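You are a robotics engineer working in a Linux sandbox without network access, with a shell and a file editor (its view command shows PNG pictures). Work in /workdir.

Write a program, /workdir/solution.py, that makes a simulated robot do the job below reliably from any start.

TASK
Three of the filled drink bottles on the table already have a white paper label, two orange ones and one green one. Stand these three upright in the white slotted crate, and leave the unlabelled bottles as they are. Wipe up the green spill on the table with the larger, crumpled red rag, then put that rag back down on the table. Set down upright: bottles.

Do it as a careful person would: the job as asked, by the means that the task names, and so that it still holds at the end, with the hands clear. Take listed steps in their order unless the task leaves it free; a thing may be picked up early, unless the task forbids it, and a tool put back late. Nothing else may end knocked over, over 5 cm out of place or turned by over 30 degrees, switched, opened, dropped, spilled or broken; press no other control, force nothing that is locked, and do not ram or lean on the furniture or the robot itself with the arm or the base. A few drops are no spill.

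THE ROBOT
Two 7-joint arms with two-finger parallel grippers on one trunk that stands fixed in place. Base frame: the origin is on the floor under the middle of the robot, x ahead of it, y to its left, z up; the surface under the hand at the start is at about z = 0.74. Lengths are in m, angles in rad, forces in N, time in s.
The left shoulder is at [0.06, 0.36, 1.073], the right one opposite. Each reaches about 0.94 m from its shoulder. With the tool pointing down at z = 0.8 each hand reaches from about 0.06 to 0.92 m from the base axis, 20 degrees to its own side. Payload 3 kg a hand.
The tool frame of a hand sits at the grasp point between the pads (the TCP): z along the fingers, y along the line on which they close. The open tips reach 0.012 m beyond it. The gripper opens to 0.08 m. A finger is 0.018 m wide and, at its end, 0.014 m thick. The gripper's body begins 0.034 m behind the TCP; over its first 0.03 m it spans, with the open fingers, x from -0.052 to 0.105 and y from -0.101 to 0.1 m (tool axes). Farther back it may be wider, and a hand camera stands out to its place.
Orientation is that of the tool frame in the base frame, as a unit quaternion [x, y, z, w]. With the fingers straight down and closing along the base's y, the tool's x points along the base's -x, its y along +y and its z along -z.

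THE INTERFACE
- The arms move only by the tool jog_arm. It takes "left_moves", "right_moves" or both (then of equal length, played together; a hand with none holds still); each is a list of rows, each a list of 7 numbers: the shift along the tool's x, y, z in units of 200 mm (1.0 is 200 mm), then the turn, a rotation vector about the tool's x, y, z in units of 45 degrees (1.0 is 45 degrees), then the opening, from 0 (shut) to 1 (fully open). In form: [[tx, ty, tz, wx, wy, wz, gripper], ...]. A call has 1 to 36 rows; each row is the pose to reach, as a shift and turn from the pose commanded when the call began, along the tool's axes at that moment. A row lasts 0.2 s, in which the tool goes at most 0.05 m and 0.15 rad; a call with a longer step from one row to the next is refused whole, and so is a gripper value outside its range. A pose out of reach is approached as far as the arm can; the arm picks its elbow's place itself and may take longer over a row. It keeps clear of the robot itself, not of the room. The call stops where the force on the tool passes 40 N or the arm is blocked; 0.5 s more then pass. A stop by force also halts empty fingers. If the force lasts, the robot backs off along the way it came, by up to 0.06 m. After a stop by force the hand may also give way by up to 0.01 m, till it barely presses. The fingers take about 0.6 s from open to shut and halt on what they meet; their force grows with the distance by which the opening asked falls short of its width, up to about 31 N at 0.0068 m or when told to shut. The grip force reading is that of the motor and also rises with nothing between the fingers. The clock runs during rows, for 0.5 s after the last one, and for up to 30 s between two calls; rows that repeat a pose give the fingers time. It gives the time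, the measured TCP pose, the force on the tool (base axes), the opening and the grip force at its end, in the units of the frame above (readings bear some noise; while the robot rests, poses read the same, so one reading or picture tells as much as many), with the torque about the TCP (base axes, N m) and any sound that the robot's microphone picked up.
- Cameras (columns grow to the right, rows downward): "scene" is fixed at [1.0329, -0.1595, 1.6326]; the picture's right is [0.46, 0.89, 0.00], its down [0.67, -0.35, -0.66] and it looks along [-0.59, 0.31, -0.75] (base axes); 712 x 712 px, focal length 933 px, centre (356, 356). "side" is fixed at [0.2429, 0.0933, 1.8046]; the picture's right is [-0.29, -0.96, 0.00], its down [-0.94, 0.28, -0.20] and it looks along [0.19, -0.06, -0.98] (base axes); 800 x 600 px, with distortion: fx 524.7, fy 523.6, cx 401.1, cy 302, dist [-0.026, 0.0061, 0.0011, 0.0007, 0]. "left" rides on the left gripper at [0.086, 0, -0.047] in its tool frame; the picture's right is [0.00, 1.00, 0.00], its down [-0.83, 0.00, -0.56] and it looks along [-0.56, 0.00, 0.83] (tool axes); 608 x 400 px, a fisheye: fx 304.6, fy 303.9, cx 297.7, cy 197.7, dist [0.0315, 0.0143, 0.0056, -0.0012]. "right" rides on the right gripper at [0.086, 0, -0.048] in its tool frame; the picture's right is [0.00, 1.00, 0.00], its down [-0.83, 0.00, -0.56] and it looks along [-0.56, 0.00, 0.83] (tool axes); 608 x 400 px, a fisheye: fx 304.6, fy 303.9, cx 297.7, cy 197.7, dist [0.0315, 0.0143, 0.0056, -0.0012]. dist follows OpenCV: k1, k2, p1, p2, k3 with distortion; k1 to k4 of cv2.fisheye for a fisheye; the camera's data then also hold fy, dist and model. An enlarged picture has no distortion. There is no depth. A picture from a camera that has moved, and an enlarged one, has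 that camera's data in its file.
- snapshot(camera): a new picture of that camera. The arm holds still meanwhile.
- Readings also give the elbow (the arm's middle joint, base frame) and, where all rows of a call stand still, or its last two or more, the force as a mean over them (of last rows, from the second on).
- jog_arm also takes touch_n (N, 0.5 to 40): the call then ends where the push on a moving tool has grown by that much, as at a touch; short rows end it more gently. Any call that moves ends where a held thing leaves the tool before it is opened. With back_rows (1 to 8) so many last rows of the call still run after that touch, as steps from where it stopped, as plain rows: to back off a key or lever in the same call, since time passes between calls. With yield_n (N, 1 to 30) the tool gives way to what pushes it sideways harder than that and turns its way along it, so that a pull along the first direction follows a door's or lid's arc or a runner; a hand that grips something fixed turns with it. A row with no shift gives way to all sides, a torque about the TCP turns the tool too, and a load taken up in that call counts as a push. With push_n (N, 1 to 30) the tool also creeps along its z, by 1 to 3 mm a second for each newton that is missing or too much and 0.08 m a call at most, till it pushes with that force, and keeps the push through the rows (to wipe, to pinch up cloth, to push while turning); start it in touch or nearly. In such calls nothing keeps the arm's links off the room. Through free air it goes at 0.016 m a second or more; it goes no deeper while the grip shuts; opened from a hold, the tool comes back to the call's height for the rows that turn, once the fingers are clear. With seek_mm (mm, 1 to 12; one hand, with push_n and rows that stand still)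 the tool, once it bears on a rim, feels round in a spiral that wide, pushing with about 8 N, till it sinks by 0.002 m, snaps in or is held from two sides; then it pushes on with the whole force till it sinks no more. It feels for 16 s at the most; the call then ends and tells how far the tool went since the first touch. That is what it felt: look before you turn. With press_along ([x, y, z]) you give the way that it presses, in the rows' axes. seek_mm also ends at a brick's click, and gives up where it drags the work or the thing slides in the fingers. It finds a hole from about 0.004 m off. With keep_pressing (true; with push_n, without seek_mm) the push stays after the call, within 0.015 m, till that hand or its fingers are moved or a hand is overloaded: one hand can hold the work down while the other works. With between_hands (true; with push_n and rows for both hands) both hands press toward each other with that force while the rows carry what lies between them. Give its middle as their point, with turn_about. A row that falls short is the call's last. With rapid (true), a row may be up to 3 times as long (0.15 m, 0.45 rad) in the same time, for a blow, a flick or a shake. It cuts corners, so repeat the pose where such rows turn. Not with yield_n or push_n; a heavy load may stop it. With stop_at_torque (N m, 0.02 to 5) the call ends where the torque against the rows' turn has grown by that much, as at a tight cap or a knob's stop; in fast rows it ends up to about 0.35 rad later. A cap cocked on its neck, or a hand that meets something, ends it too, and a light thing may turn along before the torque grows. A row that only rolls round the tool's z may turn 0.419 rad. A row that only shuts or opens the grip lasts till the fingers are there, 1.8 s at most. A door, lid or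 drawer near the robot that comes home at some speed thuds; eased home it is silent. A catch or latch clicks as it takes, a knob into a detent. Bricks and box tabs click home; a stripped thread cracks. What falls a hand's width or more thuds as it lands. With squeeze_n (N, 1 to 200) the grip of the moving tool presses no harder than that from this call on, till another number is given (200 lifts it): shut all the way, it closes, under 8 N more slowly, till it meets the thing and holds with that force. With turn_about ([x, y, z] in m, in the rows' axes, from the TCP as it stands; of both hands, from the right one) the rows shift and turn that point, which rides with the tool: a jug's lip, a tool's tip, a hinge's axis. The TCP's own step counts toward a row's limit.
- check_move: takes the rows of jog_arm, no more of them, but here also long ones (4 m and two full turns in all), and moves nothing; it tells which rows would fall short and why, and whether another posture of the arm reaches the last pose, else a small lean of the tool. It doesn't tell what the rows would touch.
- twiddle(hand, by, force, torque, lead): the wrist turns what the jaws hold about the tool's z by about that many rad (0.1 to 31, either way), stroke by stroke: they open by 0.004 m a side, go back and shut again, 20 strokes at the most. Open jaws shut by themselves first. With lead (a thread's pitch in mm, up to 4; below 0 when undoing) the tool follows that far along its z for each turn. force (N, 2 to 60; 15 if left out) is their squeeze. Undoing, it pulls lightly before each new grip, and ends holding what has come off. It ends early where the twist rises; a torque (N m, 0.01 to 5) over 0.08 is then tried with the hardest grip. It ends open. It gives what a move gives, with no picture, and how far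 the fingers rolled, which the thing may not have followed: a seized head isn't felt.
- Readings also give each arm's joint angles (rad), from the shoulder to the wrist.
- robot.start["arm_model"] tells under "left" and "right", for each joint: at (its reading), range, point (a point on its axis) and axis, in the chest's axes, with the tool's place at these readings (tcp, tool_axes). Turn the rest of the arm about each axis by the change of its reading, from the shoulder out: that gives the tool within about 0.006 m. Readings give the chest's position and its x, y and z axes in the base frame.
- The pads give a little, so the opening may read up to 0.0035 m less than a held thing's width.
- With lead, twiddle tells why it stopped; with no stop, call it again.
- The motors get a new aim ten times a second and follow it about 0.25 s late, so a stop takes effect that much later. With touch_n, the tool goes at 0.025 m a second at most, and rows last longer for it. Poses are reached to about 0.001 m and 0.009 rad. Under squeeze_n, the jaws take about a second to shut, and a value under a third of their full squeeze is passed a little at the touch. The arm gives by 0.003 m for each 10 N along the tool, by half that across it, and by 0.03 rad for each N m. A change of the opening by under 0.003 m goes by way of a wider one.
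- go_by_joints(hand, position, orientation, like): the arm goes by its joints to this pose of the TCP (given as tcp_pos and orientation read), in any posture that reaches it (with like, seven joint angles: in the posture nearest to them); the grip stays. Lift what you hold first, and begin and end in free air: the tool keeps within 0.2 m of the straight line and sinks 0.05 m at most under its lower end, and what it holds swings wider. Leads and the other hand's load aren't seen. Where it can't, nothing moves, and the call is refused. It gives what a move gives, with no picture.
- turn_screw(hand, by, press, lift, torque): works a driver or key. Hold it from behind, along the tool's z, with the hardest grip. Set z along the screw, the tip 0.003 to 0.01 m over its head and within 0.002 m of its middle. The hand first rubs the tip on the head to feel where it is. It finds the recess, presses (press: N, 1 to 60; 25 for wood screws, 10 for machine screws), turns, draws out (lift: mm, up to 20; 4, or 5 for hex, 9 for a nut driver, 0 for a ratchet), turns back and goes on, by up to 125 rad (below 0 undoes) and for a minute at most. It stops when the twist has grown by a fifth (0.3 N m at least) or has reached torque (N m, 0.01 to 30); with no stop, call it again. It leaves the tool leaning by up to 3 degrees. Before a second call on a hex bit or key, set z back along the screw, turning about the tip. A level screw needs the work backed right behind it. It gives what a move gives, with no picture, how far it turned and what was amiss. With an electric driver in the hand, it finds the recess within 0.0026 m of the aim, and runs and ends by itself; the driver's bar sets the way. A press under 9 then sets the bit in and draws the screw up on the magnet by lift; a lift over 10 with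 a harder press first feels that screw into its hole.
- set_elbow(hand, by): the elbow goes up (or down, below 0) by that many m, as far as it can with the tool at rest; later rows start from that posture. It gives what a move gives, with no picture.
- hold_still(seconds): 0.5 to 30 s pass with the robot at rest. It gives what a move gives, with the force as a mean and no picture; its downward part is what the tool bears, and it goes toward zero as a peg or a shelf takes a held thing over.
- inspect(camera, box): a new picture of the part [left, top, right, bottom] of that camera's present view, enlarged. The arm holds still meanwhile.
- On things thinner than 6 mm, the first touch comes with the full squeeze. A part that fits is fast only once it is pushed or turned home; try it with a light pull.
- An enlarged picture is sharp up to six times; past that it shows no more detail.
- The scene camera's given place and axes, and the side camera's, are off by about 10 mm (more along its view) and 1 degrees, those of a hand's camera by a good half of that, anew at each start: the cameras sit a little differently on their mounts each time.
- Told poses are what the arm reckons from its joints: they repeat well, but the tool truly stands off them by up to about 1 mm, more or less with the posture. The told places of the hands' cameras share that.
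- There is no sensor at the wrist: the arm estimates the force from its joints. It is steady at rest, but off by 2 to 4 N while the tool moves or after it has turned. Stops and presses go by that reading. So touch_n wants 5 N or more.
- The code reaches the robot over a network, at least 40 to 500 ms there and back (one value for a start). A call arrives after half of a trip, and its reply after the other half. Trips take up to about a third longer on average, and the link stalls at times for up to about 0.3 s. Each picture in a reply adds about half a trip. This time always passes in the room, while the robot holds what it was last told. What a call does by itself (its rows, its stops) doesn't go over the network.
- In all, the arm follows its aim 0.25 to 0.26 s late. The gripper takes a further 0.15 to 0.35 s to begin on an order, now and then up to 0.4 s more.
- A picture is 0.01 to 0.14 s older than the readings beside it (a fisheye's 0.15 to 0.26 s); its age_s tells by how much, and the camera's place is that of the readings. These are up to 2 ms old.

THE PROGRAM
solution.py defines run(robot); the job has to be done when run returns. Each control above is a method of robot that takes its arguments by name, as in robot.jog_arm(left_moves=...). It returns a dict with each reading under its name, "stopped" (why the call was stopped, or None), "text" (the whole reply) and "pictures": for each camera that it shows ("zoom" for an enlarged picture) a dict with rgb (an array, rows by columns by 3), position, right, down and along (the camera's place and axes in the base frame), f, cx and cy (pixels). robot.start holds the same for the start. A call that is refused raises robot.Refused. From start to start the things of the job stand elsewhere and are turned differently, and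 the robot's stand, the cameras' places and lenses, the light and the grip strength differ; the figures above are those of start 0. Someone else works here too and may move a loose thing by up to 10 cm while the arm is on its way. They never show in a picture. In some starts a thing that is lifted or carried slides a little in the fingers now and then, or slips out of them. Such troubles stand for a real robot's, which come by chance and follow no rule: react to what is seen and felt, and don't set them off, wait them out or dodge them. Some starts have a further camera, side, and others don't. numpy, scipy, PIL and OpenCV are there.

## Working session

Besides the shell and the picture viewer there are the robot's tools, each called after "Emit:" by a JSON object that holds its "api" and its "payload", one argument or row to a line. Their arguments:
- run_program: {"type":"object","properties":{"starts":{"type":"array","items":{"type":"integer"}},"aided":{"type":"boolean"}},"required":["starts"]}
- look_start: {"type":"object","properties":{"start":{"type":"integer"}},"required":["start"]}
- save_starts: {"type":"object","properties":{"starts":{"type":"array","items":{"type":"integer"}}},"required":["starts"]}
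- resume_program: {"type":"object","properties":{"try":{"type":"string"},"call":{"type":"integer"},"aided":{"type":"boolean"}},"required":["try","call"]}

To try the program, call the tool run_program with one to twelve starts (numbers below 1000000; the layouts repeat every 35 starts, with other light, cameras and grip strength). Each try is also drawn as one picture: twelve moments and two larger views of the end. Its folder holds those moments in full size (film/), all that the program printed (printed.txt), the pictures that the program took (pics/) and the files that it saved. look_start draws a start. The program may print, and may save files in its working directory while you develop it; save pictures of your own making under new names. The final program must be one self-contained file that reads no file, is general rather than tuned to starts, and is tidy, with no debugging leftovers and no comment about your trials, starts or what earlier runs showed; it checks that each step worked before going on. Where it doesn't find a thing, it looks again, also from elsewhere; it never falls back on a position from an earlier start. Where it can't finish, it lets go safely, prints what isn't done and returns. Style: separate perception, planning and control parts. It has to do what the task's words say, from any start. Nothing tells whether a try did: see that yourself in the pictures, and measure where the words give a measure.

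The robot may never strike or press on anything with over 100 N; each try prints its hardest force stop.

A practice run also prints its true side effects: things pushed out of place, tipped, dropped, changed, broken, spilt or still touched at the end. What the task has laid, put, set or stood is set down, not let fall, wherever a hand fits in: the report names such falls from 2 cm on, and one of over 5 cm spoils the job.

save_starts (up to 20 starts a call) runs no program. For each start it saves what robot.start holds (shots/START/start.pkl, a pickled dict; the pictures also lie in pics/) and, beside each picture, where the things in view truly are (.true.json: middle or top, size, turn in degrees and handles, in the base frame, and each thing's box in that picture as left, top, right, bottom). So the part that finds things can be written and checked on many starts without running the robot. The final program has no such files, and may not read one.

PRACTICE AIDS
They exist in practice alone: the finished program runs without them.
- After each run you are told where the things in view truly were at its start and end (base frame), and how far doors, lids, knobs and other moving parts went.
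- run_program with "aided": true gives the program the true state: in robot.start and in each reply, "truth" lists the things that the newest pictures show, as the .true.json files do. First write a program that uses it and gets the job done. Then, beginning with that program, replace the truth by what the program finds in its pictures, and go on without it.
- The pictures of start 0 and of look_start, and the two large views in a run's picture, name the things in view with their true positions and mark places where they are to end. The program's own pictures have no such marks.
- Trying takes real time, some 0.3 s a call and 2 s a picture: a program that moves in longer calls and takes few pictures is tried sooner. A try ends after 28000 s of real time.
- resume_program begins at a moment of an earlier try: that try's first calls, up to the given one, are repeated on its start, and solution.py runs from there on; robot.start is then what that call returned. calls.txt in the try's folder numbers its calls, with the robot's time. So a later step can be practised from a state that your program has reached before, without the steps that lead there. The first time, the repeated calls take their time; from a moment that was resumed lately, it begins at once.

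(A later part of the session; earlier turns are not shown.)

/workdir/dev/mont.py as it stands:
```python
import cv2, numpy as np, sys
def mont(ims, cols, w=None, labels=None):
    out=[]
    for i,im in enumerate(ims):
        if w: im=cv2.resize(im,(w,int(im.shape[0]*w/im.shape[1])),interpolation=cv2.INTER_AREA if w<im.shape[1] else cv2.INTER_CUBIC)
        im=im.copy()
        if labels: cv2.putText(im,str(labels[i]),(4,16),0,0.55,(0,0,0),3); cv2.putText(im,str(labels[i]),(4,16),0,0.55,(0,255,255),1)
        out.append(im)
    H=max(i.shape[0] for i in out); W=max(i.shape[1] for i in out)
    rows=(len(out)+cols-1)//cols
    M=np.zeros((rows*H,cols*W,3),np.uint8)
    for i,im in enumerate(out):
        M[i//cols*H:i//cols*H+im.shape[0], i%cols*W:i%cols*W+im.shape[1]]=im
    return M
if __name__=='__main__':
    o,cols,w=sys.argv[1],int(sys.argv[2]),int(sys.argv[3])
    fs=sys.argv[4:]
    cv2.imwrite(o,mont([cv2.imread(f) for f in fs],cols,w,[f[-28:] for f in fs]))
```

Emit:
{"api": "run_program", "payload": {
  "starts": [36,38,45,46,49,51,53,61,65,68],
  "aided": true
}}

```text
start 36: the program ran to its end; ended at 91 s after 48 calls; force stops 0; side effects: none; picture: runs/006_start36/film.png
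truly, at the start (base frame, m): labelled bottle middle [0.45, 0.128, 0.817], turned 147.0 degrees; white crate top [0.766, 0.171, 0.745], turned -90.0 degrees; labelled bottle middle [0.389, 0.229, 0.817], turned -4.0 degrees; labelled bottle middle [0.671, -0.07, 0.817], turned 122.0 degrees; large rag middle [0.528, -0.06, 0.751], its own corners [[0.488, 0.037, 0.74], [0.545, -0.155, 0.74], [0.597, -0.135, 0.74], [0.542, 0.039, 0.74]], 43% lying open; white work table top [0.637, -0.134, 0.74], turned -90.0 degrees; bottle cap middle [0.45, 0.128, 0.888], turned 147.0 degrees; bottle cap middle [0.787, -0.316, 0.888], turned 98.0 degrees; bottle cap middle [0.389, 0.229, 0.888], turned -4.0 degrees; bottle cap middle [0.799, -0.366, 0.888], turned -54.0 degrees; bottle cap middle [0.81, -0.269, 0.888], turned 159.0 degrees; slotted crate middle [0.766, 0.171, 0.812], turned -90.0 degrees; bottle cap middle [0.827, -0.219, 0.888], turned -17.0 degrees; bottle cap middle [0.849, -0.344, 0.888], turned -151.0 degrees; bottle cap middle [0.671, -0.07, 0.888], turned 122.0 degrees; drink bottle middle [0.787, -0.316, 0.817], turned 98.0 degrees
truly, at the end (base frame, m): labelled bottle middle [0.626, 0.246, 0.822], turned 167.0 degrees; white crate top [0.766, 0.171, 0.745], turned -90.0 degrees; labelled bottle middle [0.627, 0.173, 0.822], turned -1.0 degrees; labelled bottle middle [0.626, 0.097, 0.822], turned 132.0 degrees; large rag middle [0.528, -0.06, 0.751], its own corners [[0.488, 0.037, 0.74], [0.545, -0.155, 0.74], [0.597, -0.135, 0.74], [0.542, 0.039, 0.74]], 43% lying open; white work table top [0.637, -0.134, 0.74], turned -90.0 degrees; bottle cap middle [0.627, 0.173, 0.893], turned -1.0 degrees; bottle cap middle [0.626, 0.246, 0.893], turned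 167.0 degrees; bottle cap middle [0.626, 0.097, 0.893], turned 132.0 degrees; bottle cap middle [0.819, -0.051, 0.888], turned 25.0 degrees; slotted crate middle [0.766, 0.171, 0.812], turned -90.0 degrees; bottle cap middle [0.872, -0.035, 0.888], turned -102.0 degrees

start 38: the program ran to its end; ended at 77 s after 50 calls; force stops 0; side effects: none; picture: runs/006_start38/film.png
truly, at the start (base frame, m): labelled bottle middle [0.415, 0.029, 0.817], turned -13.0 degrees; white crate top [0.766, 0.221, 0.745], turned -90.0 degrees; labelled bottle middle [0.246, 0.068, 0.817], turned -142.0 degrees; labelled bottle middle [0.681, -0.005, 0.817], turned -27.0 degrees; large rag middle [0.528, -0.01, 0.751], its own corners [[0.488, 0.087, 0.74], [0.545, -0.105, 0.74], [0.597, -0.085, 0.74], [0.542, 0.089, 0.74]], 43% lying open; white work table top [0.637, -0.084, 0.74], turned -90.0 degrees; paper label middle [0.576, -0.175, 0.75], its own corners [[0.555, -0.192, 0.756], [0.56, -0.153, 0.756], [0.598, -0.157, 0.746], [0.593, -0.197, 0.745]], 100% lying open; glue cap middle [0.511, -0.271, 0.753], turned -57.0 degrees; paper label middle [0.587, -0.206, 0.748], its own corners [[0.566, -0.188, 0.753], [0.57, -0.228, 0.753], [0.609, -0.224, 0.746], [0.604, -0.184, 0.743]], 100% lying open; paper label middle [0.59, -0.152, 0.751], its own corners [[0.566, -0.141, 0.761], [0.602, -0.126, 0.752], [0.616, -0.163, 0.746], [0.578, -0.177, 0.749]], 100% lying open; paper label middle [0.592, -0.142, 0.751], its own corners [[0.607, -0.165, 0.745], [0.615, -0.126, 0.748], [0.578, -0.12, 0.762], [0.568, -0.157, 0.753]], 100% lying open; paper label middle [0.595, -0.219, 0.748], its own corners [[0.571, -0.204, 0.751], [0.581, -0.243, 0.753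], [0.619, -0.233, 0.746], [0.609, -0.194, 0.745]], 100% lying open; paper label middle [0.603, -0.232, 0.749], its own corners [[0.615, -0.207, 0.746], [0.578, -0.219, 0.752], [0.592, -0.256, 0.757], [0.628, -0.245, 0.746]], 100% lying open; paper label middle [0.604, -0.193, 0.745], its own corners [[0.616, -0.219, 0.744], [0.579, -0.205, 0.75], [0.593, -0.168, 0.746], [0.63, -0.182, 0.743]], 100% lying open; paper label middle [0.606, -0.237, 0.748], its own corners [[0.633, -0.244, 0.744], [0.612, -0.21, 0.743], [0.579, -0.231, 0.751], [0.601, -0.265, 0.753]], 100% lying open; bottle cap middle [0.415, 0.029, 0.888], turned -13.0 degrees
truly, at the end (base frame, m): labelled bottle middle [0.625, 0.294, 0.822], turned 23.0 degrees; white crate top [0.766, 0.221, 0.745], turned -90.0 degrees; labelled bottle middle [0.626, 0.221, 0.822], turned -98.0 degrees; labelled bottle middle [0.627, 0.146, 0.822], turned -17.0 degrees; large rag middle [0.528, -0.01, 0.751], its own corners [[0.488, 0.087, 0.74], [0.545, -0.105, 0.74], [0.597, -0.085, 0.74], [0.542, 0.089, 0.74]], 43% lying open; white work table top [0.637, -0.084, 0.74], turned -90.0 degrees; bottle cap middle [0.626, 0.221, 0.893], turned -98.0 degrees; bottle cap middle [0.627, 0.146, 0.893], turned -17.0 degrees; bottle cap middle [0.625, 0.294, 0.893], turned 23.0 degrees; bottle cap middle [0.819, -0.001, 0.888], turned 25.0 degrees; bottle cap middle [0.872, 0.015, 0.888], turned -102.0 degrees; slotted crate middle [0.766, 0.221, 0.812], turned -90.0 degrees; bottle cap middle [0.829, -0.055, 0.888], turned 80.0 degrees

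start 45: the program ran to its end; ended at 86 s after 50 calls; force stops 0; side effects: none; picture: runs/006_start45/film.png
truly, at the start (base frame, m): labelled bottle middle [0.576, 0.234, 0.817], turned 89.0 degrees; white crate top [0.866, 0.172, 0.745], turned -90.0 degrees; labelled bottle middle [0.499, 0.207, 0.817], turned 73.0 degrees; labelled bottle middle [0.789, -0.058, 0.817], turned -34.0 degrees; large rag middle [0.628, -0.06, 0.751], its own corners [[0.588, 0.037, 0.74], [0.645, -0.155, 0.74], [0.697, -0.135, 0.74], [0.642, 0.039, 0.74]], 43% lying open; white work table top [0.738, -0.133, 0.74], turned -90.0 degrees; bottle cap middle [0.576, 0.234, 0.888], turned 89.0 degrees; bottle cap middle [0.499, 0.207, 0.888], turned 74.0 degrees; glue cap middle [0.611, -0.321, 0.753], turned -56.0 degrees; paper label middle [0.676, -0.225, 0.75], its own corners [[0.655, -0.242, 0.756], [0.66, -0.202, 0.756], [0.698, -0.207, 0.746], [0.693, -0.247, 0.745]], 100% lying open; paper label middle [0.687, -0.256, 0.748], its own corners [[0.666, -0.238, 0.753], [0.67, -0.278, 0.753], [0.709, -0.273, 0.746], [0.704, -0.234, 0.743]], 100% lying open; paper label middle [0.695, -0.268, 0.748], its own corners [[0.671, -0.254, 0.751], [0.681, -0.292, 0.753], [0.719, -0.283, 0.746], [0.709, -0.244, 0.745]], 100% lying open; paper label middle [0.703, -0.282, 0.749], its own corners [[0.715, -0.257, 0.746], [0.678, -0.269, 0.752], [0.692, -0.306, 0.757], [0.728, -0.294, 0.746]], 100% lying open; paper label middle [0.69, -0.201, 0.751], its own corners [[0.666, -0.191, 0.761], [0.702, -0.176, 0.752], [0.716, -0.212, 0.746], [0.678, -0.227, 0.749]], 100% lying open; paper label middle [0.706, -0.287, 0.748], its own corners [[0.733, -0.293, 0.744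], [0.712, -0.26, 0.743], [0.679, -0.281, 0.751], [0.701, -0.315, 0.753]], 100% lying open; paper label middle [0.692, -0.191, 0.751], its own corners [[0.707, -0.215, 0.745], [0.715, -0.176, 0.748], [0.678, -0.169, 0.762], [0.668, -0.207, 0.753]], 100% lying open
truly, at the end (base frame, m): labelled bottle middle [0.725, 0.248, 0.822], turned 93.0 degrees; white crate top [0.866, 0.172, 0.745], turned -90.0 degrees; labelled bottle middle [0.725, 0.172, 0.822], turned 77.0 degrees; labelled bottle middle [0.726, 0.097, 0.822], turned -26.0 degrees; large rag middle [0.628, -0.06, 0.751], its own corners [[0.588, 0.037, 0.74], [0.645, -0.155, 0.74], [0.697, -0.135, 0.74], [0.642, 0.039, 0.74]], 43% lying open; white work table top [0.738, -0.133, 0.74], turned -90.0 degrees; bottle cap middle [0.725, 0.172, 0.893], turned 77.0 degrees; bottle cap middle [0.725, 0.248, 0.893], turned 93.0 degrees; bottle cap middle [0.726, 0.097, 0.893], turned -26.0 degrees

start 46: the program ran to its end; ended at 74 s after 49 calls; force stops 0; side effects: none; picture: runs/006_start46/film.png
truly, at the start (base frame, m): labelled bottle middle [0.489, 0.193, 0.817], turned 14.0 degrees; white crate top [0.766, 0.171, 0.745], turned -90.0 degrees; labelled bottle middle [0.379, -0.045, 0.817], turned -115.0 degrees; labelled bottle middle [0.744, -0.041, 0.817], turned -89.0 degrees; large rag middle [0.528, -0.06, 0.751], its own corners [[0.488, 0.037, 0.74], [0.545, -0.155, 0.74], [0.597, -0.135, 0.74], [0.542, 0.039, 0.74]], 43% lying open; white work table top [0.637, -0.134, 0.74], turned -90.0 degrees; bottle cap middle [0.489, 0.193, 0.888], turned 14.0 degrees; bottle cap middle [0.379, -0.045, 0.888], turned -115.0 degrees; slotted crate middle [0.766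, 0.171, 0.812], turned -90.0 degrees; bottle cap middle [0.744, -0.041, 0.888], turned -89.0 degrees; paper label middle [0.59, -0.202, 0.751], its own corners [[0.566, -0.191, 0.761], [0.602, -0.176, 0.752], [0.616, -0.213, 0.746], [0.578, -0.227, 0.749]], 100% lying open; paper label middle [0.592, -0.192, 0.751], its own corners [[0.607, -0.215, 0.745], [0.615, -0.176, 0.748], [0.578, -0.17, 0.762], [0.568, -0.207, 0.753]], 100% lying open; paper label middle [0.576, -0.225, 0.75], its own corners [[0.555, -0.242, 0.756], [0.56, -0.203, 0.756], [0.598, -0.207, 0.746], [0.593, -0.247, 0.745]], 100% lying open; bottle cap middle [0.787, -0.316, 0.888], turned 98.0 degrees; bottle cap middle [0.81, -0.269, 0.888], turned 159.0 degrees; paper label middle [0.587, -0.256, 0.748], its own corners [[0.566, -0.238, 0.753], [0.57, -0.278, 0.753], [0.609, -0.274, 0.746], [0.604, -0.234, 0.743]], 100% lying open
truly, at the end (base frame, m): labelled bottle middle [0.634, 0.227, 0.822], turned 22.0 degrees; white crate top [0.775, 0.15, 0.745], turned -89.0 degrees; labelled bottle middle [0.633, 0.155, 0.822], turned -82.0 degrees; labelled bottle middle [0.623, 0.08, 0.822], turned -76.0 degrees; large rag middle [0.528, -0.06, 0.751], its own corners [[0.488, 0.037, 0.74], [0.545, -0.155, 0.74], [0.597, -0.135, 0.74], [0.543, 0.038, 0.74]], 44% lying open; white work table top [0.637, -0.134, 0.74], turned -90.0 degrees; bottle cap middle [0.634, 0.227, 0.893], turned 22.0 degrees; bottle cap middle [0.633, 0.155, 0.893], turned -82.0 degrees; bottle cap middle [0.623, 0.08, 0.893], turned -76.0 degrees; bottle cap middle [0.819, -0.051, 0.888], turned 25.0 degrees; slotted crate middle [0.775, 0.15, 0.812], turned -90.0 degrees; bottle cap middle [0.872, -0.035, 0.888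], turned -102.0 degrees

start 49: the program ran to its end; ended at 73 s after 49 calls; force stops 0; side effects: none; picture: runs/006_start49/film.png
truly, at the start (base frame, m): labelled bottle middle [0.429, 0.337, 0.817], turned -150.0 degrees; white crate top [0.766, 0.272, 0.745], turned -90.0 degrees; labelled bottle middle [0.285, 0.072, 0.817], turned 179.0 degrees; labelled bottle middle [0.685, 0.02, 0.817], turned 174.0 degrees; large rag middle [0.528, 0.04, 0.751], its own corners [[0.488, 0.137, 0.74], [0.545, -0.055, 0.74], [0.597, -0.035, 0.74], [0.542, 0.139, 0.74]], 43% lying open; white work table top [0.638, -0.033, 0.74], turned -90.0 degrees; bottle cap middle [0.429, 0.337, 0.888], turned -150.0 degrees; bottle cap middle [0.787, -0.216, 0.888], turned 98.0 degrees; bottle cap middle [0.685, 0.02, 0.888], turned 174.0 degrees; bottle cap middle [0.81, -0.169, 0.888], turned 159.0 degrees; glue tip middle [0.654, -0.155, 0.756], slid to 0.0 (shut -0.005, open 0.01); paper label middle [0.603, -0.182, 0.749], its own corners [[0.615, -0.157, 0.746], [0.578, -0.169, 0.752], [0.592, -0.206, 0.757], [0.628, -0.194, 0.746]], 100% lying open; paper label middle [0.595, -0.168, 0.748], its own corners [[0.571, -0.154, 0.751], [0.581, -0.192, 0.753], [0.619, -0.183, 0.746], [0.609, -0.144, 0.745]], 100% lying open; paper label middle [0.587, -0.156, 0.748], its own corners [[0.566, -0.138, 0.753], [0.57, -0.178, 0.753], [0.609, -0.173, 0.746], [0.604, -0.134, 0.743]], 100% lying open; glue stick middle [0.657, -0.147, 0.756], turned -18.0 degrees; paper label middle [0.576, -0.125, 0.75], its own corners [[0.555, -0.142, 0.756], [0.56, -0.102, 0.756], [0.598, -0.107, 0.746], [0.593, -0.147, 0.745]], 100% lying open
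truly, at the end (base frame, m): labelled bottle middle [0.626, 0.346, 0.822], turned -148.0 degrees; white crate top [0.766, 0.272, 0.745], turned -90.0 degrees; labelled bottle middle [0.625, 0.272, 0.822], turned -138.0 degrees; labelled bottle middle [0.626, 0.197, 0.822], turned -173.0 degrees; large rag middle [0.528, 0.04, 0.751], its own corners [[0.488, 0.137, 0.74], [0.545, -0.055, 0.74], [0.597, -0.035, 0.74], [0.542, 0.139, 0.74]], 43% lying open; white work table top [0.638, -0.033, 0.74], turned -90.0 degrees; bottle cap middle [0.626, 0.197, 0.893], turned -173.0 degrees; bottle cap middle [0.625, 0.272, 0.893], turned -138.0 degrees; bottle cap middle [0.626, 0.346, 0.893], turned -148.0 degrees; bottle cap middle [0.819, 0.05, 0.888], turned 25.0 degrees; bottle cap middle [0.872, 0.065, 0.888], turned -102.0 degrees; bottle cap middle [0.829, -0.005, 0.888], turned 80.0 degrees; bottle cap middle [0.882, -0.003, 0.888], turned 51.0 degrees; bottle cap middle [0.933, 0.054, 0.888], turned 9.0 degrees; slotted crate middle [0.766, 0.272, 0.812], turned -90.0 degrees; bottle cap middle [0.823, -0.068, 0.888], turned -51.0 degrees
truly, parts that move: glue tip slides from -5 (shut) to 10 (open) mm: 0 at the start, 0 to 0 on the way, 0 at the end

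start 51: the program ran to its end; ended at 80 s after 51 calls; force stops 0; side effects: none; picture: runs/006_start51/film.png
truly, at the start (base frame, m): labelled bottle middle [0.522, 0.198, 0.817], turned -169.0 degrees; white crate top [0.866, 0.122, 0.745], turned -90.0 degrees; labelled bottle middle [0.452, 0.23, 0.817], turned -98.0 degrees; labelled bottle middle [0.822, -0.107, 0.817], turned -46.0 degrees; large rag middle [0.628, -0.11, 0.751], its own corners [[0.588, -0.013, 0.74], [0.645, -0.205, 0.74], [0.697, -0.185, 0.74], [0.642, -0.011, 0.74]], 43% lying open; white work table top [0.738, -0.183, 0.74], turned -90.0 degrees; bottle cap middle [0.522, 0.198, 0.888], turned -169.0 degrees; bottle cap middle [0.452, 0.23, 0.888], turned -98.0 degrees; glue cap middle [0.611, -0.371, 0.753], turned -56.0 degrees; paper label middle [0.676, -0.275, 0.75], its own corners [[0.655, -0.292, 0.756], [0.66, -0.252, 0.756], [0.698, -0.257, 0.746], [0.693, -0.297, 0.745]], 100% lying open; paper label middle [0.687, -0.306, 0.748], its own corners [[0.666, -0.288, 0.753], [0.67, -0.328, 0.753], [0.709, -0.323, 0.746], [0.704, -0.284, 0.743]], 100% lying open; paper label middle [0.69, -0.251, 0.751], its own corners [[0.666, -0.241, 0.761], [0.702, -0.226, 0.752], [0.716, -0.262, 0.746], [0.678, -0.277, 0.749]], 100% lying open; paper label middle [0.695, -0.318, 0.748], its own corners [[0.671, -0.304, 0.751], [0.681, -0.342, 0.753], [0.719, -0.333, 0.746], [0.709, -0.294, 0.745]], 100% lying open; paper label middle [0.692, -0.241, 0.751], its own corners [[0.707, -0.265, 0.745], [0.715, -0.226, 0.748], [0.678, -0.219, 0.762], [0.668, -0.257, 0.753]], 100% lying open; paper label middle [0.703, -0.332, 0.749], its own corners [[0.715, -0.307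, 0.746], [0.678, -0.319, 0.752], [0.692, -0.356, 0.757], [0.728, -0.344, 0.746]], 100% lying open; paper label middle [0.704, -0.293, 0.745], its own corners [[0.716, -0.319, 0.744], [0.679, -0.305, 0.75], [0.693, -0.267, 0.746], [0.73, -0.282, 0.743]], 100% lying open
truly, at the end (base frame, m): labelled bottle middle [0.726, 0.197, 0.822], turned -164.0 degrees; white crate top [0.866, 0.122, 0.745], turned -90.0 degrees; labelled bottle middle [0.726, 0.122, 0.822], turned -99.0 degrees; labelled bottle middle [0.726, 0.046, 0.822], turned -33.0 degrees; large rag middle [0.628, -0.11, 0.751], its own corners [[0.588, -0.013, 0.74], [0.645, -0.205, 0.74], [0.697, -0.185, 0.74], [0.642, -0.011, 0.74]], 43% lying open; white work table top [0.738, -0.183, 0.74], turned -90.0 degrees; bottle cap middle [0.726, 0.197, 0.893], turned -164.0 degrees; bottle cap middle [0.726, 0.122, 0.893], turned -99.0 degrees; bottle cap middle [0.726, 0.046, 0.893], turned -33.0 degrees

start 53: the program ran to its end; ended at 88 s after 49 calls; force stops 0; side effects: none; picture: runs/006_start53/film.png
truly, at the start (base frame, m): labelled bottle middle [0.263, -0.057, 0.817], turned 28.0 degrees; white crate top [0.766, 0.172, 0.745], turned -90.0 degrees; labelled bottle middle [0.4, 0.04, 0.817], turned -168.0 degrees; labelled bottle middle [0.674, -0.047, 0.817], turned 70.0 degrees; large rag middle [0.528, -0.06, 0.751], its own corners [[0.488, 0.037, 0.74], [0.545, -0.155, 0.74], [0.597, -0.135, 0.74], [0.542, 0.039, 0.74]], 43% lying open; white work table top [0.638, -0.133, 0.74], turned -90.0 degrees; bottle cap middle [0.4, 0.04, 0.888], turned -167.0 degrees; paper label middle [0.576, -0.225, 0.75], its own corners [[0.555, -0.242, 0.756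], [0.56, -0.202, 0.756], [0.598, -0.207, 0.746], [0.593, -0.247, 0.745]], 100% lying open; paper label middle [0.59, -0.201, 0.751], its own corners [[0.566, -0.191, 0.761], [0.602, -0.176, 0.752], [0.616, -0.212, 0.746], [0.578, -0.227, 0.749]], 100% lying open; paper label middle [0.592, -0.191, 0.751], its own corners [[0.607, -0.215, 0.745], [0.615, -0.176, 0.748], [0.578, -0.169, 0.762], [0.568, -0.207, 0.753]], 100% lying open; glue cap middle [0.511, -0.321, 0.753], turned -56.0 degrees; paper label middle [0.587, -0.256, 0.748], its own corners [[0.566, -0.238, 0.753], [0.57, -0.278, 0.753], [0.609, -0.273, 0.746], [0.604, -0.234, 0.743]], 100% lying open; bottle cap middle [0.674, -0.047, 0.888], turned 71.0 degrees; paper label middle [0.595, -0.268, 0.748], its own corners [[0.571, -0.254, 0.751], [0.581, -0.292, 0.753], [0.619, -0.283, 0.746], [0.609, -0.244, 0.745]], 100% lying open; paper label middle [0.604, -0.243, 0.745], its own corners [[0.616, -0.269, 0.744], [0.579, -0.255, 0.75], [0.593, -0.217, 0.746], [0.63, -0.232, 0.743]], 100% lying open; paper label middle [0.615, -0.213, 0.745], its own corners [[0.625, -0.239, 0.744], [0.641, -0.202, 0.744], [0.604, -0.187, 0.749], [0.589, -0.224, 0.748]], 100% lying open
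truly, at the end (base frame, m): labelled bottle middle [0.625, 0.248, 0.822], turned 81.0 degrees; white crate top [0.766, 0.171, 0.745], turned -90.0 degrees; labelled bottle middle [0.624, 0.172, 0.822], turned -143.0 degrees; labelled bottle middle [0.625, 0.099, 0.822], turned 79.0 degrees; large rag middle [0.528, -0.06, 0.751], its own corners [[0.488, 0.037, 0.74], [0.545, -0.155, 0.74], [0.597, -0.135, 0.74], [0.542, 0.039, 0.74]], 43% lying open; white work table top [0.638, -0.133, 0.74], turned -90.0 degrees; bottle cap middle [0.624, 0.172, 0.893], turned -143.0 degrees; bottle cap middle [0.625, 0.248, 0.893], turned 81.0 degrees; bottle cap middle [0.625, 0.099, 0.893], turned 79.0 degrees; bottle cap middle [0.819, -0.05, 0.888], turned 25.0 degrees; slotted crate middle [0.766, 0.171, 0.812], turned -90.0 degrees; bottle cap middle [0.872, -0.035, 0.888], turned -102.0 degrees

start 61: the program ran to its end; ended at 93 s after 52 calls; force stops 0; side effects: none; picture: runs/006_start61/film.png
truly, at the start (base frame, m): labelled bottle middle [0.418, -0.048, 0.817], turned -93.0 degrees; white crate top [0.866, 0.171, 0.745], turned -90.0 degrees; labelled bottle middle [0.367, 0.129, 0.817], turned 66.0 degrees; labelled bottle middle [0.811, -0.054, 0.817], turned 42.0 degrees; large rag middle [0.628, -0.06, 0.751], its own corners [[0.588, 0.037, 0.74], [0.645, -0.155, 0.74], [0.697, -0.135, 0.74], [0.642, 0.039, 0.74]], 43% lying open; white work table top [0.737, -0.134, 0.74], turned -90.0 degrees; bottle cap middle [0.367, 0.129, 0.888], turned 66.0 degrees; bottle cap middle [0.418, -0.048, 0.888], turned -93.0 degrees; bottle cap middle [0.811, -0.054, 0.888], turned 42.0 degrees; slotted crate middle [0.866, 0.171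, 0.812], turned -90.0 degrees; glue cap middle [0.611, -0.321, 0.753], turned -57.0 degrees; paper label middle [0.676, -0.225, 0.75], its own corners [[0.655, -0.242, 0.756], [0.66, -0.203, 0.756], [0.698, -0.207, 0.746], [0.693, -0.247, 0.745]], 100% lying open; paper label middle [0.687, -0.256, 0.748], its own corners [[0.666, -0.238, 0.753], [0.67, -0.278, 0.753], [0.709, -0.274, 0.746], [0.704, -0.234, 0.743]], 100% lying open; paper label middle [0.69, -0.202, 0.751], its own corners [[0.666, -0.191, 0.761], [0.702, -0.176, 0.752], [0.716, -0.213, 0.746], [0.678, -0.227, 0.749]], 100% lying open; paper label middle [0.692, -0.192, 0.751], its own corners [[0.707, -0.215, 0.745], [0.715, -0.176, 0.748], [0.678, -0.17, 0.762], [0.668, -0.207, 0.753]], 100% lying open; paper label middle [0.695, -0.269, 0.748], its own corners [[0.671, -0.254, 0.751], [0.681, -0.293, 0.753], [0.719, -0.283, 0.746], [0.709, -0.244, 0.745]], 100% lying open
truly, at the end (base frame, m): labelled bottle middle [0.726, 0.245, 0.822], turned -54.0 degrees; white crate top [0.866, 0.171, 0.745], turned -90.0 degrees; labelled bottle middle [0.726, 0.171, 0.822], turned 87.0 degrees; labelled bottle middle [0.726, 0.096, 0.822], turned 49.0 degrees; large rag middle [0.628, -0.06, 0.751], its own corners [[0.588, 0.037, 0.74], [0.645, -0.155, 0.74], [0.697, -0.135, 0.74], [0.642, 0.039, 0.74]], 43% lying open; white work table top [0.737, -0.134, 0.74], turned -90.0 degrees; bottle cap middle [0.726, 0.171, 0.893], turned 87.0 degrees; bottle cap middle [0.726, 0.245, 0.893], turned -54.0 degrees; bottle cap middle [0.726, 0.096, 0.893], turned 49.0 degrees

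start 65: the program ran to its end; ended at 71 s after 49 calls; force stops 0; side effects: none; picture: runs/006_start65/film.png
truly, at the start (base frame, m): labelled bottle middle [0.439, -0.065, 0.817], turned 131.0 degrees; white crate top [0.866, 0.221, 0.745], turned -90.0 degrees; labelled bottle middle [0.549, 0.389, 0.817], turned -169.0 degrees; labelled bottle middle [0.762, 0.017, 0.817], turned 85.0 degrees; large rag middle [0.628, -0.01, 0.751], its own corners [[0.588, 0.087, 0.74], [0.645, -0.105, 0.74], [0.697, -0.085, 0.74], [0.642, 0.089, 0.74]], 43% lying open; white work table top [0.737, -0.084, 0.74], turned -90.0 degrees; bottle cap middle [0.549, 0.389, 0.888], turned -169.0 degrees; glue cap middle [0.611, -0.271, 0.753], turned -57.0 degrees; bottle cap middle [0.439, -0.065, 0.888], turned 131.0 degrees; paper label middle [0.676, -0.175, 0.75], its own corners [[0.655, -0.192, 0.756], [0.66, -0.153, 0.756], [0.698, -0.157, 0.746], [0.693, -0.197, 0.745]], 100% lying open; paper label middle [0.687, -0.206, 0.748], its own corners [[0.666, -0.188, 0.753], [0.67, -0.228, 0.753], [0.709, -0.224, 0.746], [0.704, -0.184, 0.743]], 100% lying open; paper label middle [0.695, -0.219, 0.748], its own corners [[0.671, -0.204, 0.751], [0.681, -0.243, 0.753], [0.719, -0.233, 0.746], [0.709, -0.194, 0.745]], 100% lying open; paper label middle [0.703, -0.232, 0.749], its own corners [[0.715, -0.207, 0.746], [0.678, -0.219, 0.752], [0.692, -0.256, 0.757], [0.728, -0.245, 0.746]], 100% lying open; paper label middle [0.706, -0.238, 0.748], its own corners [[0.733, -0.244, 0.744], [0.712, -0.21, 0.743], [0.679, -0.231, 0.751], [0.701, -0.265, 0.753]], 100% lying open; paper label middle [0.69, -0.152, 0.751], its own corners [[0.666, -0.141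, 0.761], [0.702, -0.126, 0.752], [0.716, -0.163, 0.746], [0.678, -0.177, 0.749]], 100% lying open; paper label middle [0.704, -0.193, 0.745], its own corners [[0.716, -0.219, 0.744], [0.679, -0.205, 0.75], [0.693, -0.168, 0.746], [0.73, -0.182, 0.743]], 100% lying open
truly, at the end (base frame, m): labelled bottle middle [0.72, 0.274, 0.822], turned 173.0 degrees; white crate top [0.859, 0.197, 0.745], turned -92.0 degrees; labelled bottle middle [0.719, 0.199, 0.822], turned 174.0 degrees; labelled bottle middle [0.709, 0.135, 0.822], turned 94.0 degrees; large rag middle [0.627, -0.011, 0.751], its own corners [[0.588, 0.087, 0.74], [0.645, -0.105, 0.74], [0.697, -0.085, 0.74], [0.63, 0.07, 0.741]], 42% lying open; white work table top [0.737, -0.084, 0.74], turned -90.0 degrees; bottle cap middle [0.719, 0.199, 0.893], turned 174.0 degrees; bottle cap middle [0.709, 0.135, 0.893], turned 94.0 degrees; bottle cap middle [0.72, 0.274, 0.893], turned 173.0 degrees

start 68: the program ran to its end; ended at 83 s after 49 calls; force stops 0; side effects: none; picture: runs/006_start68/film.png
truly, at the start (base frame, m): labelled bottle middle [0.341, 0.077, 0.817], turned -79.0 degrees; white crate top [0.816, 0.072, 0.745], turned -90.0 degrees; labelled bottle middle [0.519, 0.062, 0.817], turned -15.0 degrees; labelled bottle middle [0.715, -0.168, 0.817], turned 136.0 degrees; large rag middle [0.578, -0.16, 0.751], its own corners [[0.538, -0.063, 0.74], [0.595, -0.255, 0.74], [0.647, -0.235, 0.74], [0.592, -0.061, 0.74]], 43% lying open; white work table top [0.688, -0.233, 0.74], turned -90.0 degrees; bottle cap middle [0.519, 0.062, 0.888], turned -15.0 degrees; bottle cap middle [0.715, -0.168, 0.888], turned 136.0 degrees; paper label middle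 [0.626, -0.325, 0.75], its own corners [[0.605, -0.342, 0.756], [0.61, -0.302, 0.756], [0.648, -0.307, 0.746], [0.643, -0.347, 0.745]], 100% lying open; paper label middle [0.64, -0.301, 0.751], its own corners [[0.616, -0.291, 0.761], [0.652, -0.276, 0.752], [0.666, -0.312, 0.746], [0.628, -0.327, 0.749]], 100% lying open; glue cap middle [0.561, -0.421, 0.753], turned -56.0 degrees; paper label middle [0.642, -0.291, 0.751], its own corners [[0.657, -0.315, 0.745], [0.665, -0.276, 0.748], [0.628, -0.269, 0.762], [0.618, -0.307, 0.753]], 100% lying open; paper label middle [0.637, -0.356, 0.748], its own corners [[0.616, -0.338, 0.753], [0.62, -0.378, 0.753], [0.659, -0.373, 0.746], [0.654, -0.334, 0.743]], 100% lying open; slotted crate middle [0.816, 0.072, 0.812], turned -90.0 degrees; paper label middle [0.645, -0.368, 0.748], its own corners [[0.621, -0.354, 0.751], [0.631, -0.392, 0.753], [0.669, -0.383, 0.746], [0.659, -0.344, 0.745]], 100% lying open; paper label middle [0.654, -0.343, 0.745], its own corners [[0.666, -0.369, 0.744], [0.629, -0.355, 0.75], [0.643, -0.317, 0.746], [0.68, -0.332, 0.743]], 100% lying open
truly, at the end (base frame, m): labelled bottle middle [0.675, 0.147, 0.822], turned -53.0 degrees; white crate top [0.816, 0.071, 0.745], turned -90.0 degrees; labelled bottle middle [0.675, 0.073, 0.822], turned -6.0 degrees; labelled bottle middle [0.677, -0.002, 0.822], turned 149.0 degrees; large rag middle [0.578, -0.16, 0.751], its own corners [[0.538, -0.063, 0.74], [0.595, -0.255, 0.74], [0.647, -0.235, 0.74], [0.592, -0.061, 0.74]], 43% lying open; white work table top [0.688, -0.233, 0.74], turned -90.0 degrees; bottle cap middle [0.675, 0.147, 0.893], turned -53.0 degrees; bottle cap middle [0.675, 0.073, 0.893], turned -6.0 degrees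; bottle cap middle [0.677, -0.002, 0.893], turned 149.0 degrees
```

```bash
cd /workdir; grep -E "MOVED|LOST|fall short|both [^N]" runs/006_start*/printed.txt | cut -c1-220; python3 - <<'E'
import pickle
for s in (46,65):
    S=pickle.load(open(f'runs/006_start{s}/shots.pkl','rb'))
    for tag,c,p,st,tr in S[7:]:
        print(s,tag,c,st['time'],[(t['top'][:2],t['yaw']) for t in tr if t['name']=='white crate'],[t['centre'] for t in tr if t['name']=='labelled bottle'])
E
grep -h "^go" runs/006_start46/printed.txt | cut -c1-170 | tail -12; for f in runs/00[56]_start*/printed.txt; do echo $f $(grep "changed by as much" $f | sed 's/.*-> \[ *[^ ]* *[^ ]* *\([^ ]*\) .*/\1/'); done
```

```text
46 label right 9.2 [([0.766, 0.171], -90.0)] [[0.489, 0.193, 0.817], [0.379, -0.045, 0.817], [0.744, -0.041, 0.817]]
46 hover left 17.0 [([0.766, 0.171], -90.0)] [[0.489, 0.193, 0.817], [0.379, -0.045, 0.817], [0.744, -0.041, 0.817]]
46 held left 20.1 [([0.766, 0.171], -90.0)] [[0.489, 0.194, 0.817], [0.379, -0.045, 0.817], [0.744, -0.041, 0.817]]
46 placed left 29.5 [([0.766, 0.171], -90.0)] [[0.626, 0.244, 0.822], [0.379, -0.045, 0.817], [0.744, -0.041, 0.817]]
46 hover left 33.0 [([0.766, 0.171], -90.0)] [[0.626, 0.244, 0.822], [0.379, -0.045, 0.817], [0.744, -0.041, 0.817]]
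46 held left 36.5 [([0.766, 0.171], -90.0)] [[0.626, 0.244, 0.822], [0.379, -0.045, 0.817], [0.744, -0.041, 0.817]]
46 placed left 47.6 [([0.766, 0.171], -90.0)] [[0.626, 0.244, 0.822], [0.626, 0.17, 0.822], [0.744, -0.041, 0.817]]
46 hover right 54.0 [([0.766, 0.171], -90.0)] [[0.626, 0.244, 0.822], [0.626, 0.17, 0.822], [0.744, -0.041, 0.817]]
46 held right 57.1 [([0.774, 0.154], -89.0)] [[0.631, 0.229, 0.822], [0.632, 0.156, 0.822], [0.744, -0.041, 0.818]]
46 placed right 65.7 [([0.775, 0.15], -89.0)] [[0.634, 0.227, 0.822], [0.633, 0.155, 0.822], [0.623, 0.08, 0.822]]
46 end left 73.3 [([0.775, 0.15], -89.0)] [[0.634, 0.227, 0.822], [0.633, 0.155, 0.822], [0.623, 0.08, 0.822]]
46 end right 73.3 [([0.775, 0.15], -89.0)] [[0.634, 0.227, 0.822], [0.633, 0.155, 0.822], [0.623, 0.08, 0.822]]
65 label right 8.4 [([0.866, 0.221], -90.0)] [[0.439, -0.065, 0.817], [0.549, 0.389, 0.817], [0.762, 0.017, 0.817]]
65 hover left 16.5 [([0.866, 0.221], -90.0)] [[0.439, -0.065, 0.817], [0.549, 0.389, 0.817], [0.762, 0.017, 0.817]]
65 held left 19.4 [([0.866, 0.221], -90.0)] [[0.439, -0.065, 0.817], [0.549, 0.389, 0.817], [0.762, 0.017, 0.817]]
65 placed left 31.6 [([0.866, 0.221], -90.0)] [[0.725, 0.296, 0.822], [0.549, 0.389, 0.817], [0.762, 0.017, 0.817]]
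65 hover left 34.0 [([0.866, 0.221], -90.0)] [[0.725, 0.296, 0.822], [0.549, 0.389, 0.817], [0.762, 0.017, 0.817]]
65 held left 36.9 [([0.866, 0.221], -90.0)] [[0.725, 0.296, 0.822], [0.549, 0.389, 0.817], [0.762, 0.017, 0.817]]
65 placed left 46.9 [([0.866, 0.221], -90.0)] [[0.725, 0.296, 0.822], [0.727, 0.221, 0.822], [0.762, 0.017, 0.817]]
65 hover left 54.0 [([0.866, 0.221], -90.0)] [[0.725, 0.296, 0.822], [0.727, 0.221, 0.822], [0.762, 0.017, 0.817]]
65 held left 57.4 [([0.862, 0.204], -91.0)] [[0.723, 0.279, 0.822], [0.723, 0.204, 0.822], [0.764, 0.02, 0.818]]
65 placed left 65.7 [([0.859, 0.197], -92.0)] [[0.72, 0.274, 0.822], [0.719, 0.199, 0.822], [0.709, 0.135, 0.822]]
65 end left 71.1 [([0.859, 0.197], -92.0)] [[0.72, 0.274, 0.822], [0.719, 0.199, 0.822], [0.709, 0.135, 0.822]]
65 end right 71.1 [([0.859, 0.197], -92.0)] [[0.72, 0.274, 0.822], [0.719, 0.199, 0.822], [0.709, 0.135, 0.822]]
go left [ 0.379 -0.045  0.96  -0.904  0.   ] -> [ 0.379 -0.045  0.959 -0.902 -0.002] None F [-1.6, 1.8, 2.3] op 0.08 t 33.0 [0.422, 0.065, 0.483, 2.313, -0.047, 0.771, 0.
go left [ 0.379 -0.045  0.883 -0.904  0.   ] -> [ 0.38  -0.045  0.884 -0.902 -0.003] None F [-1.9, -0.5, 1.4] op 0.08 t 34.6 [0.447, 0.234, 0.445, 2.342, -0.185, 0.593, 0
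go left [ 0.626  0.171  0.915 -0.322  0.   ] -> [ 0.626  0.171  0.914 -0.319 -0.002] None F [-1.4, 1.7, -0.9] op 0.0323 t 42.8 [0.148, 0.347, 0.18, 2.039, -0.084, 0.761, 
go left [ 0.626  0.171  0.87  -0.322  0.   ] -> [ 0.626  0.171  0.888 -0.319 -0.001] stopped in row 7 (left hand): the force on the tool changed by as much as was asked; 
go left [ 0.626  0.171  1.07  -0.322  0.   ] -> [ 0.626  0.171  1.07  -0.321  0.   ] None F [0.0, -2.3, -0.2] op 0.0795 t 47.6 [0.14, 0.148, 0.194, 1.885, -0.033, 1.112, 
go left [0.42 0.42 1.15 0.   0.  ] -> [ 0.421  0.421  1.15  -0.002 -0.004] None F [1.3, -2.0, -0.5] op 0.0795 t 50.1 [-0.087, -0.616, -0.068, 2.454, -0.033, 1.302, -0.136
go right [ 0.744 -0.041  0.96   0.436  0.   ] -> [ 0.743 -0.04   0.96   0.436  0.001] None F [2.1, -0.8, 2.3] op 0.08 t 54.0 [0.204, 0.812, 0.363, 1.183, -0.286, 1.196, 0
go right [ 0.744 -0.041  0.883  0.436  0.   ] -> [ 0.744 -0.04   0.896  0.448 -0.009] None F [-5.0, -4.1, 22.5] op 0.08 t 55.5 [0.169, 0.89, 0.389, 1.232, -0.307, 1.07, 0
go right [0.626 0.096 0.915 0.678 0.   ] -> [0.625 0.094 0.901 0.675 0.019] None F [3.9, -0.8, 6.6] op 0.0324 t 61.7 [0.36, 0.791, 0.433, 1.4, -0.374, 1.051, 0.197] []
go right [0.626 0.096 0.87  0.678 0.   ] -> [0.624 0.093 0.901 0.674 0.018] stopped in row 2 (right hand): the force on the tool changed by as much as was asked; the comm
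go right [0.626 0.096 1.07  0.678 0.   ] -> [ 0.626  0.096  1.069  0.674 -0.004] None F [1.2, 0.6, -1.2] op 0.08 t 65.7 [0.358, 0.639, 0.473, 1.216, -0.283, 1.344, 0.136]
go right [ 0.42 -0.42  1.15  0.    0.  ] -> [ 0.423 -0.42   1.151  0.004 -0.   ] None F [-1.7, 0.6, -2.1] op 0.08 t 70.2 [-0.223, -0.607, 0.047, 2.443, 0.03, 1.306, -0.19
runs/005_start13/printed.txt 0.888 0.888 0.887
runs/005_start29/printed.txt 0.888 0.888 0.888
runs/005_start5/printed.txt 0.887 0.888 0.888
runs/005_start7/printed.txt 0.888 0.888 0.887
runs/006_start36/printed.txt 0.887 0.888 0.888
runs/006_start38/printed.txt 0.888 0.888 0.888
runs/006_start45/printed.txt 0.888 0.888 0.888
runs/006_start46/printed.txt 0.887 0.888 0.901
runs/006_start49/printed.txt 0.888 0.888 0.887
runs/006_start51/printed.txt 0.888 0.887 0.888
runs/006_start53/printed.txt 0.887 0.888 0.889
runs/006_start61/printed.txt 0.887 0.889 0.889
runs/006_start65/printed.txt 0.888 0.888 0.903
runs/006_start68/printed.txt 0.888 0.888 0.889
```

```bash
cd /workdir; cat > dev/data.py <<'E'
import pickle,glob,re
def runs(pat='runs/00[56]_start*'):
    for d in sorted(glob.glob(pat),key=lambda d:(int(d.split('start')[1]),d)):
        yield int(d.split('start')[1]), pickle.load(open(d+'/shots.pkl','rb'))
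E
python3 - <<'E'
import sys,cv2,numpy as np
sys.path.insert(0,'dev')
from mont import mont
from data import runs
ims=[];lb=[]
for s,S in runs():
    if s not in (5,13,36,45,51,65): continue
    for h in ('left','right'):
        P=[p['rgb'] for tag,c,p,st,tr in S if c==h and tag in('start','near','far')]
        ims.append(np.max(P,0)[240:,:,::-1]); lb.append(f'{s} {h}')
cv2.imwrite('out/m1.png',mont(ims,2,900,lb))
E
```

```text
(no output)
```

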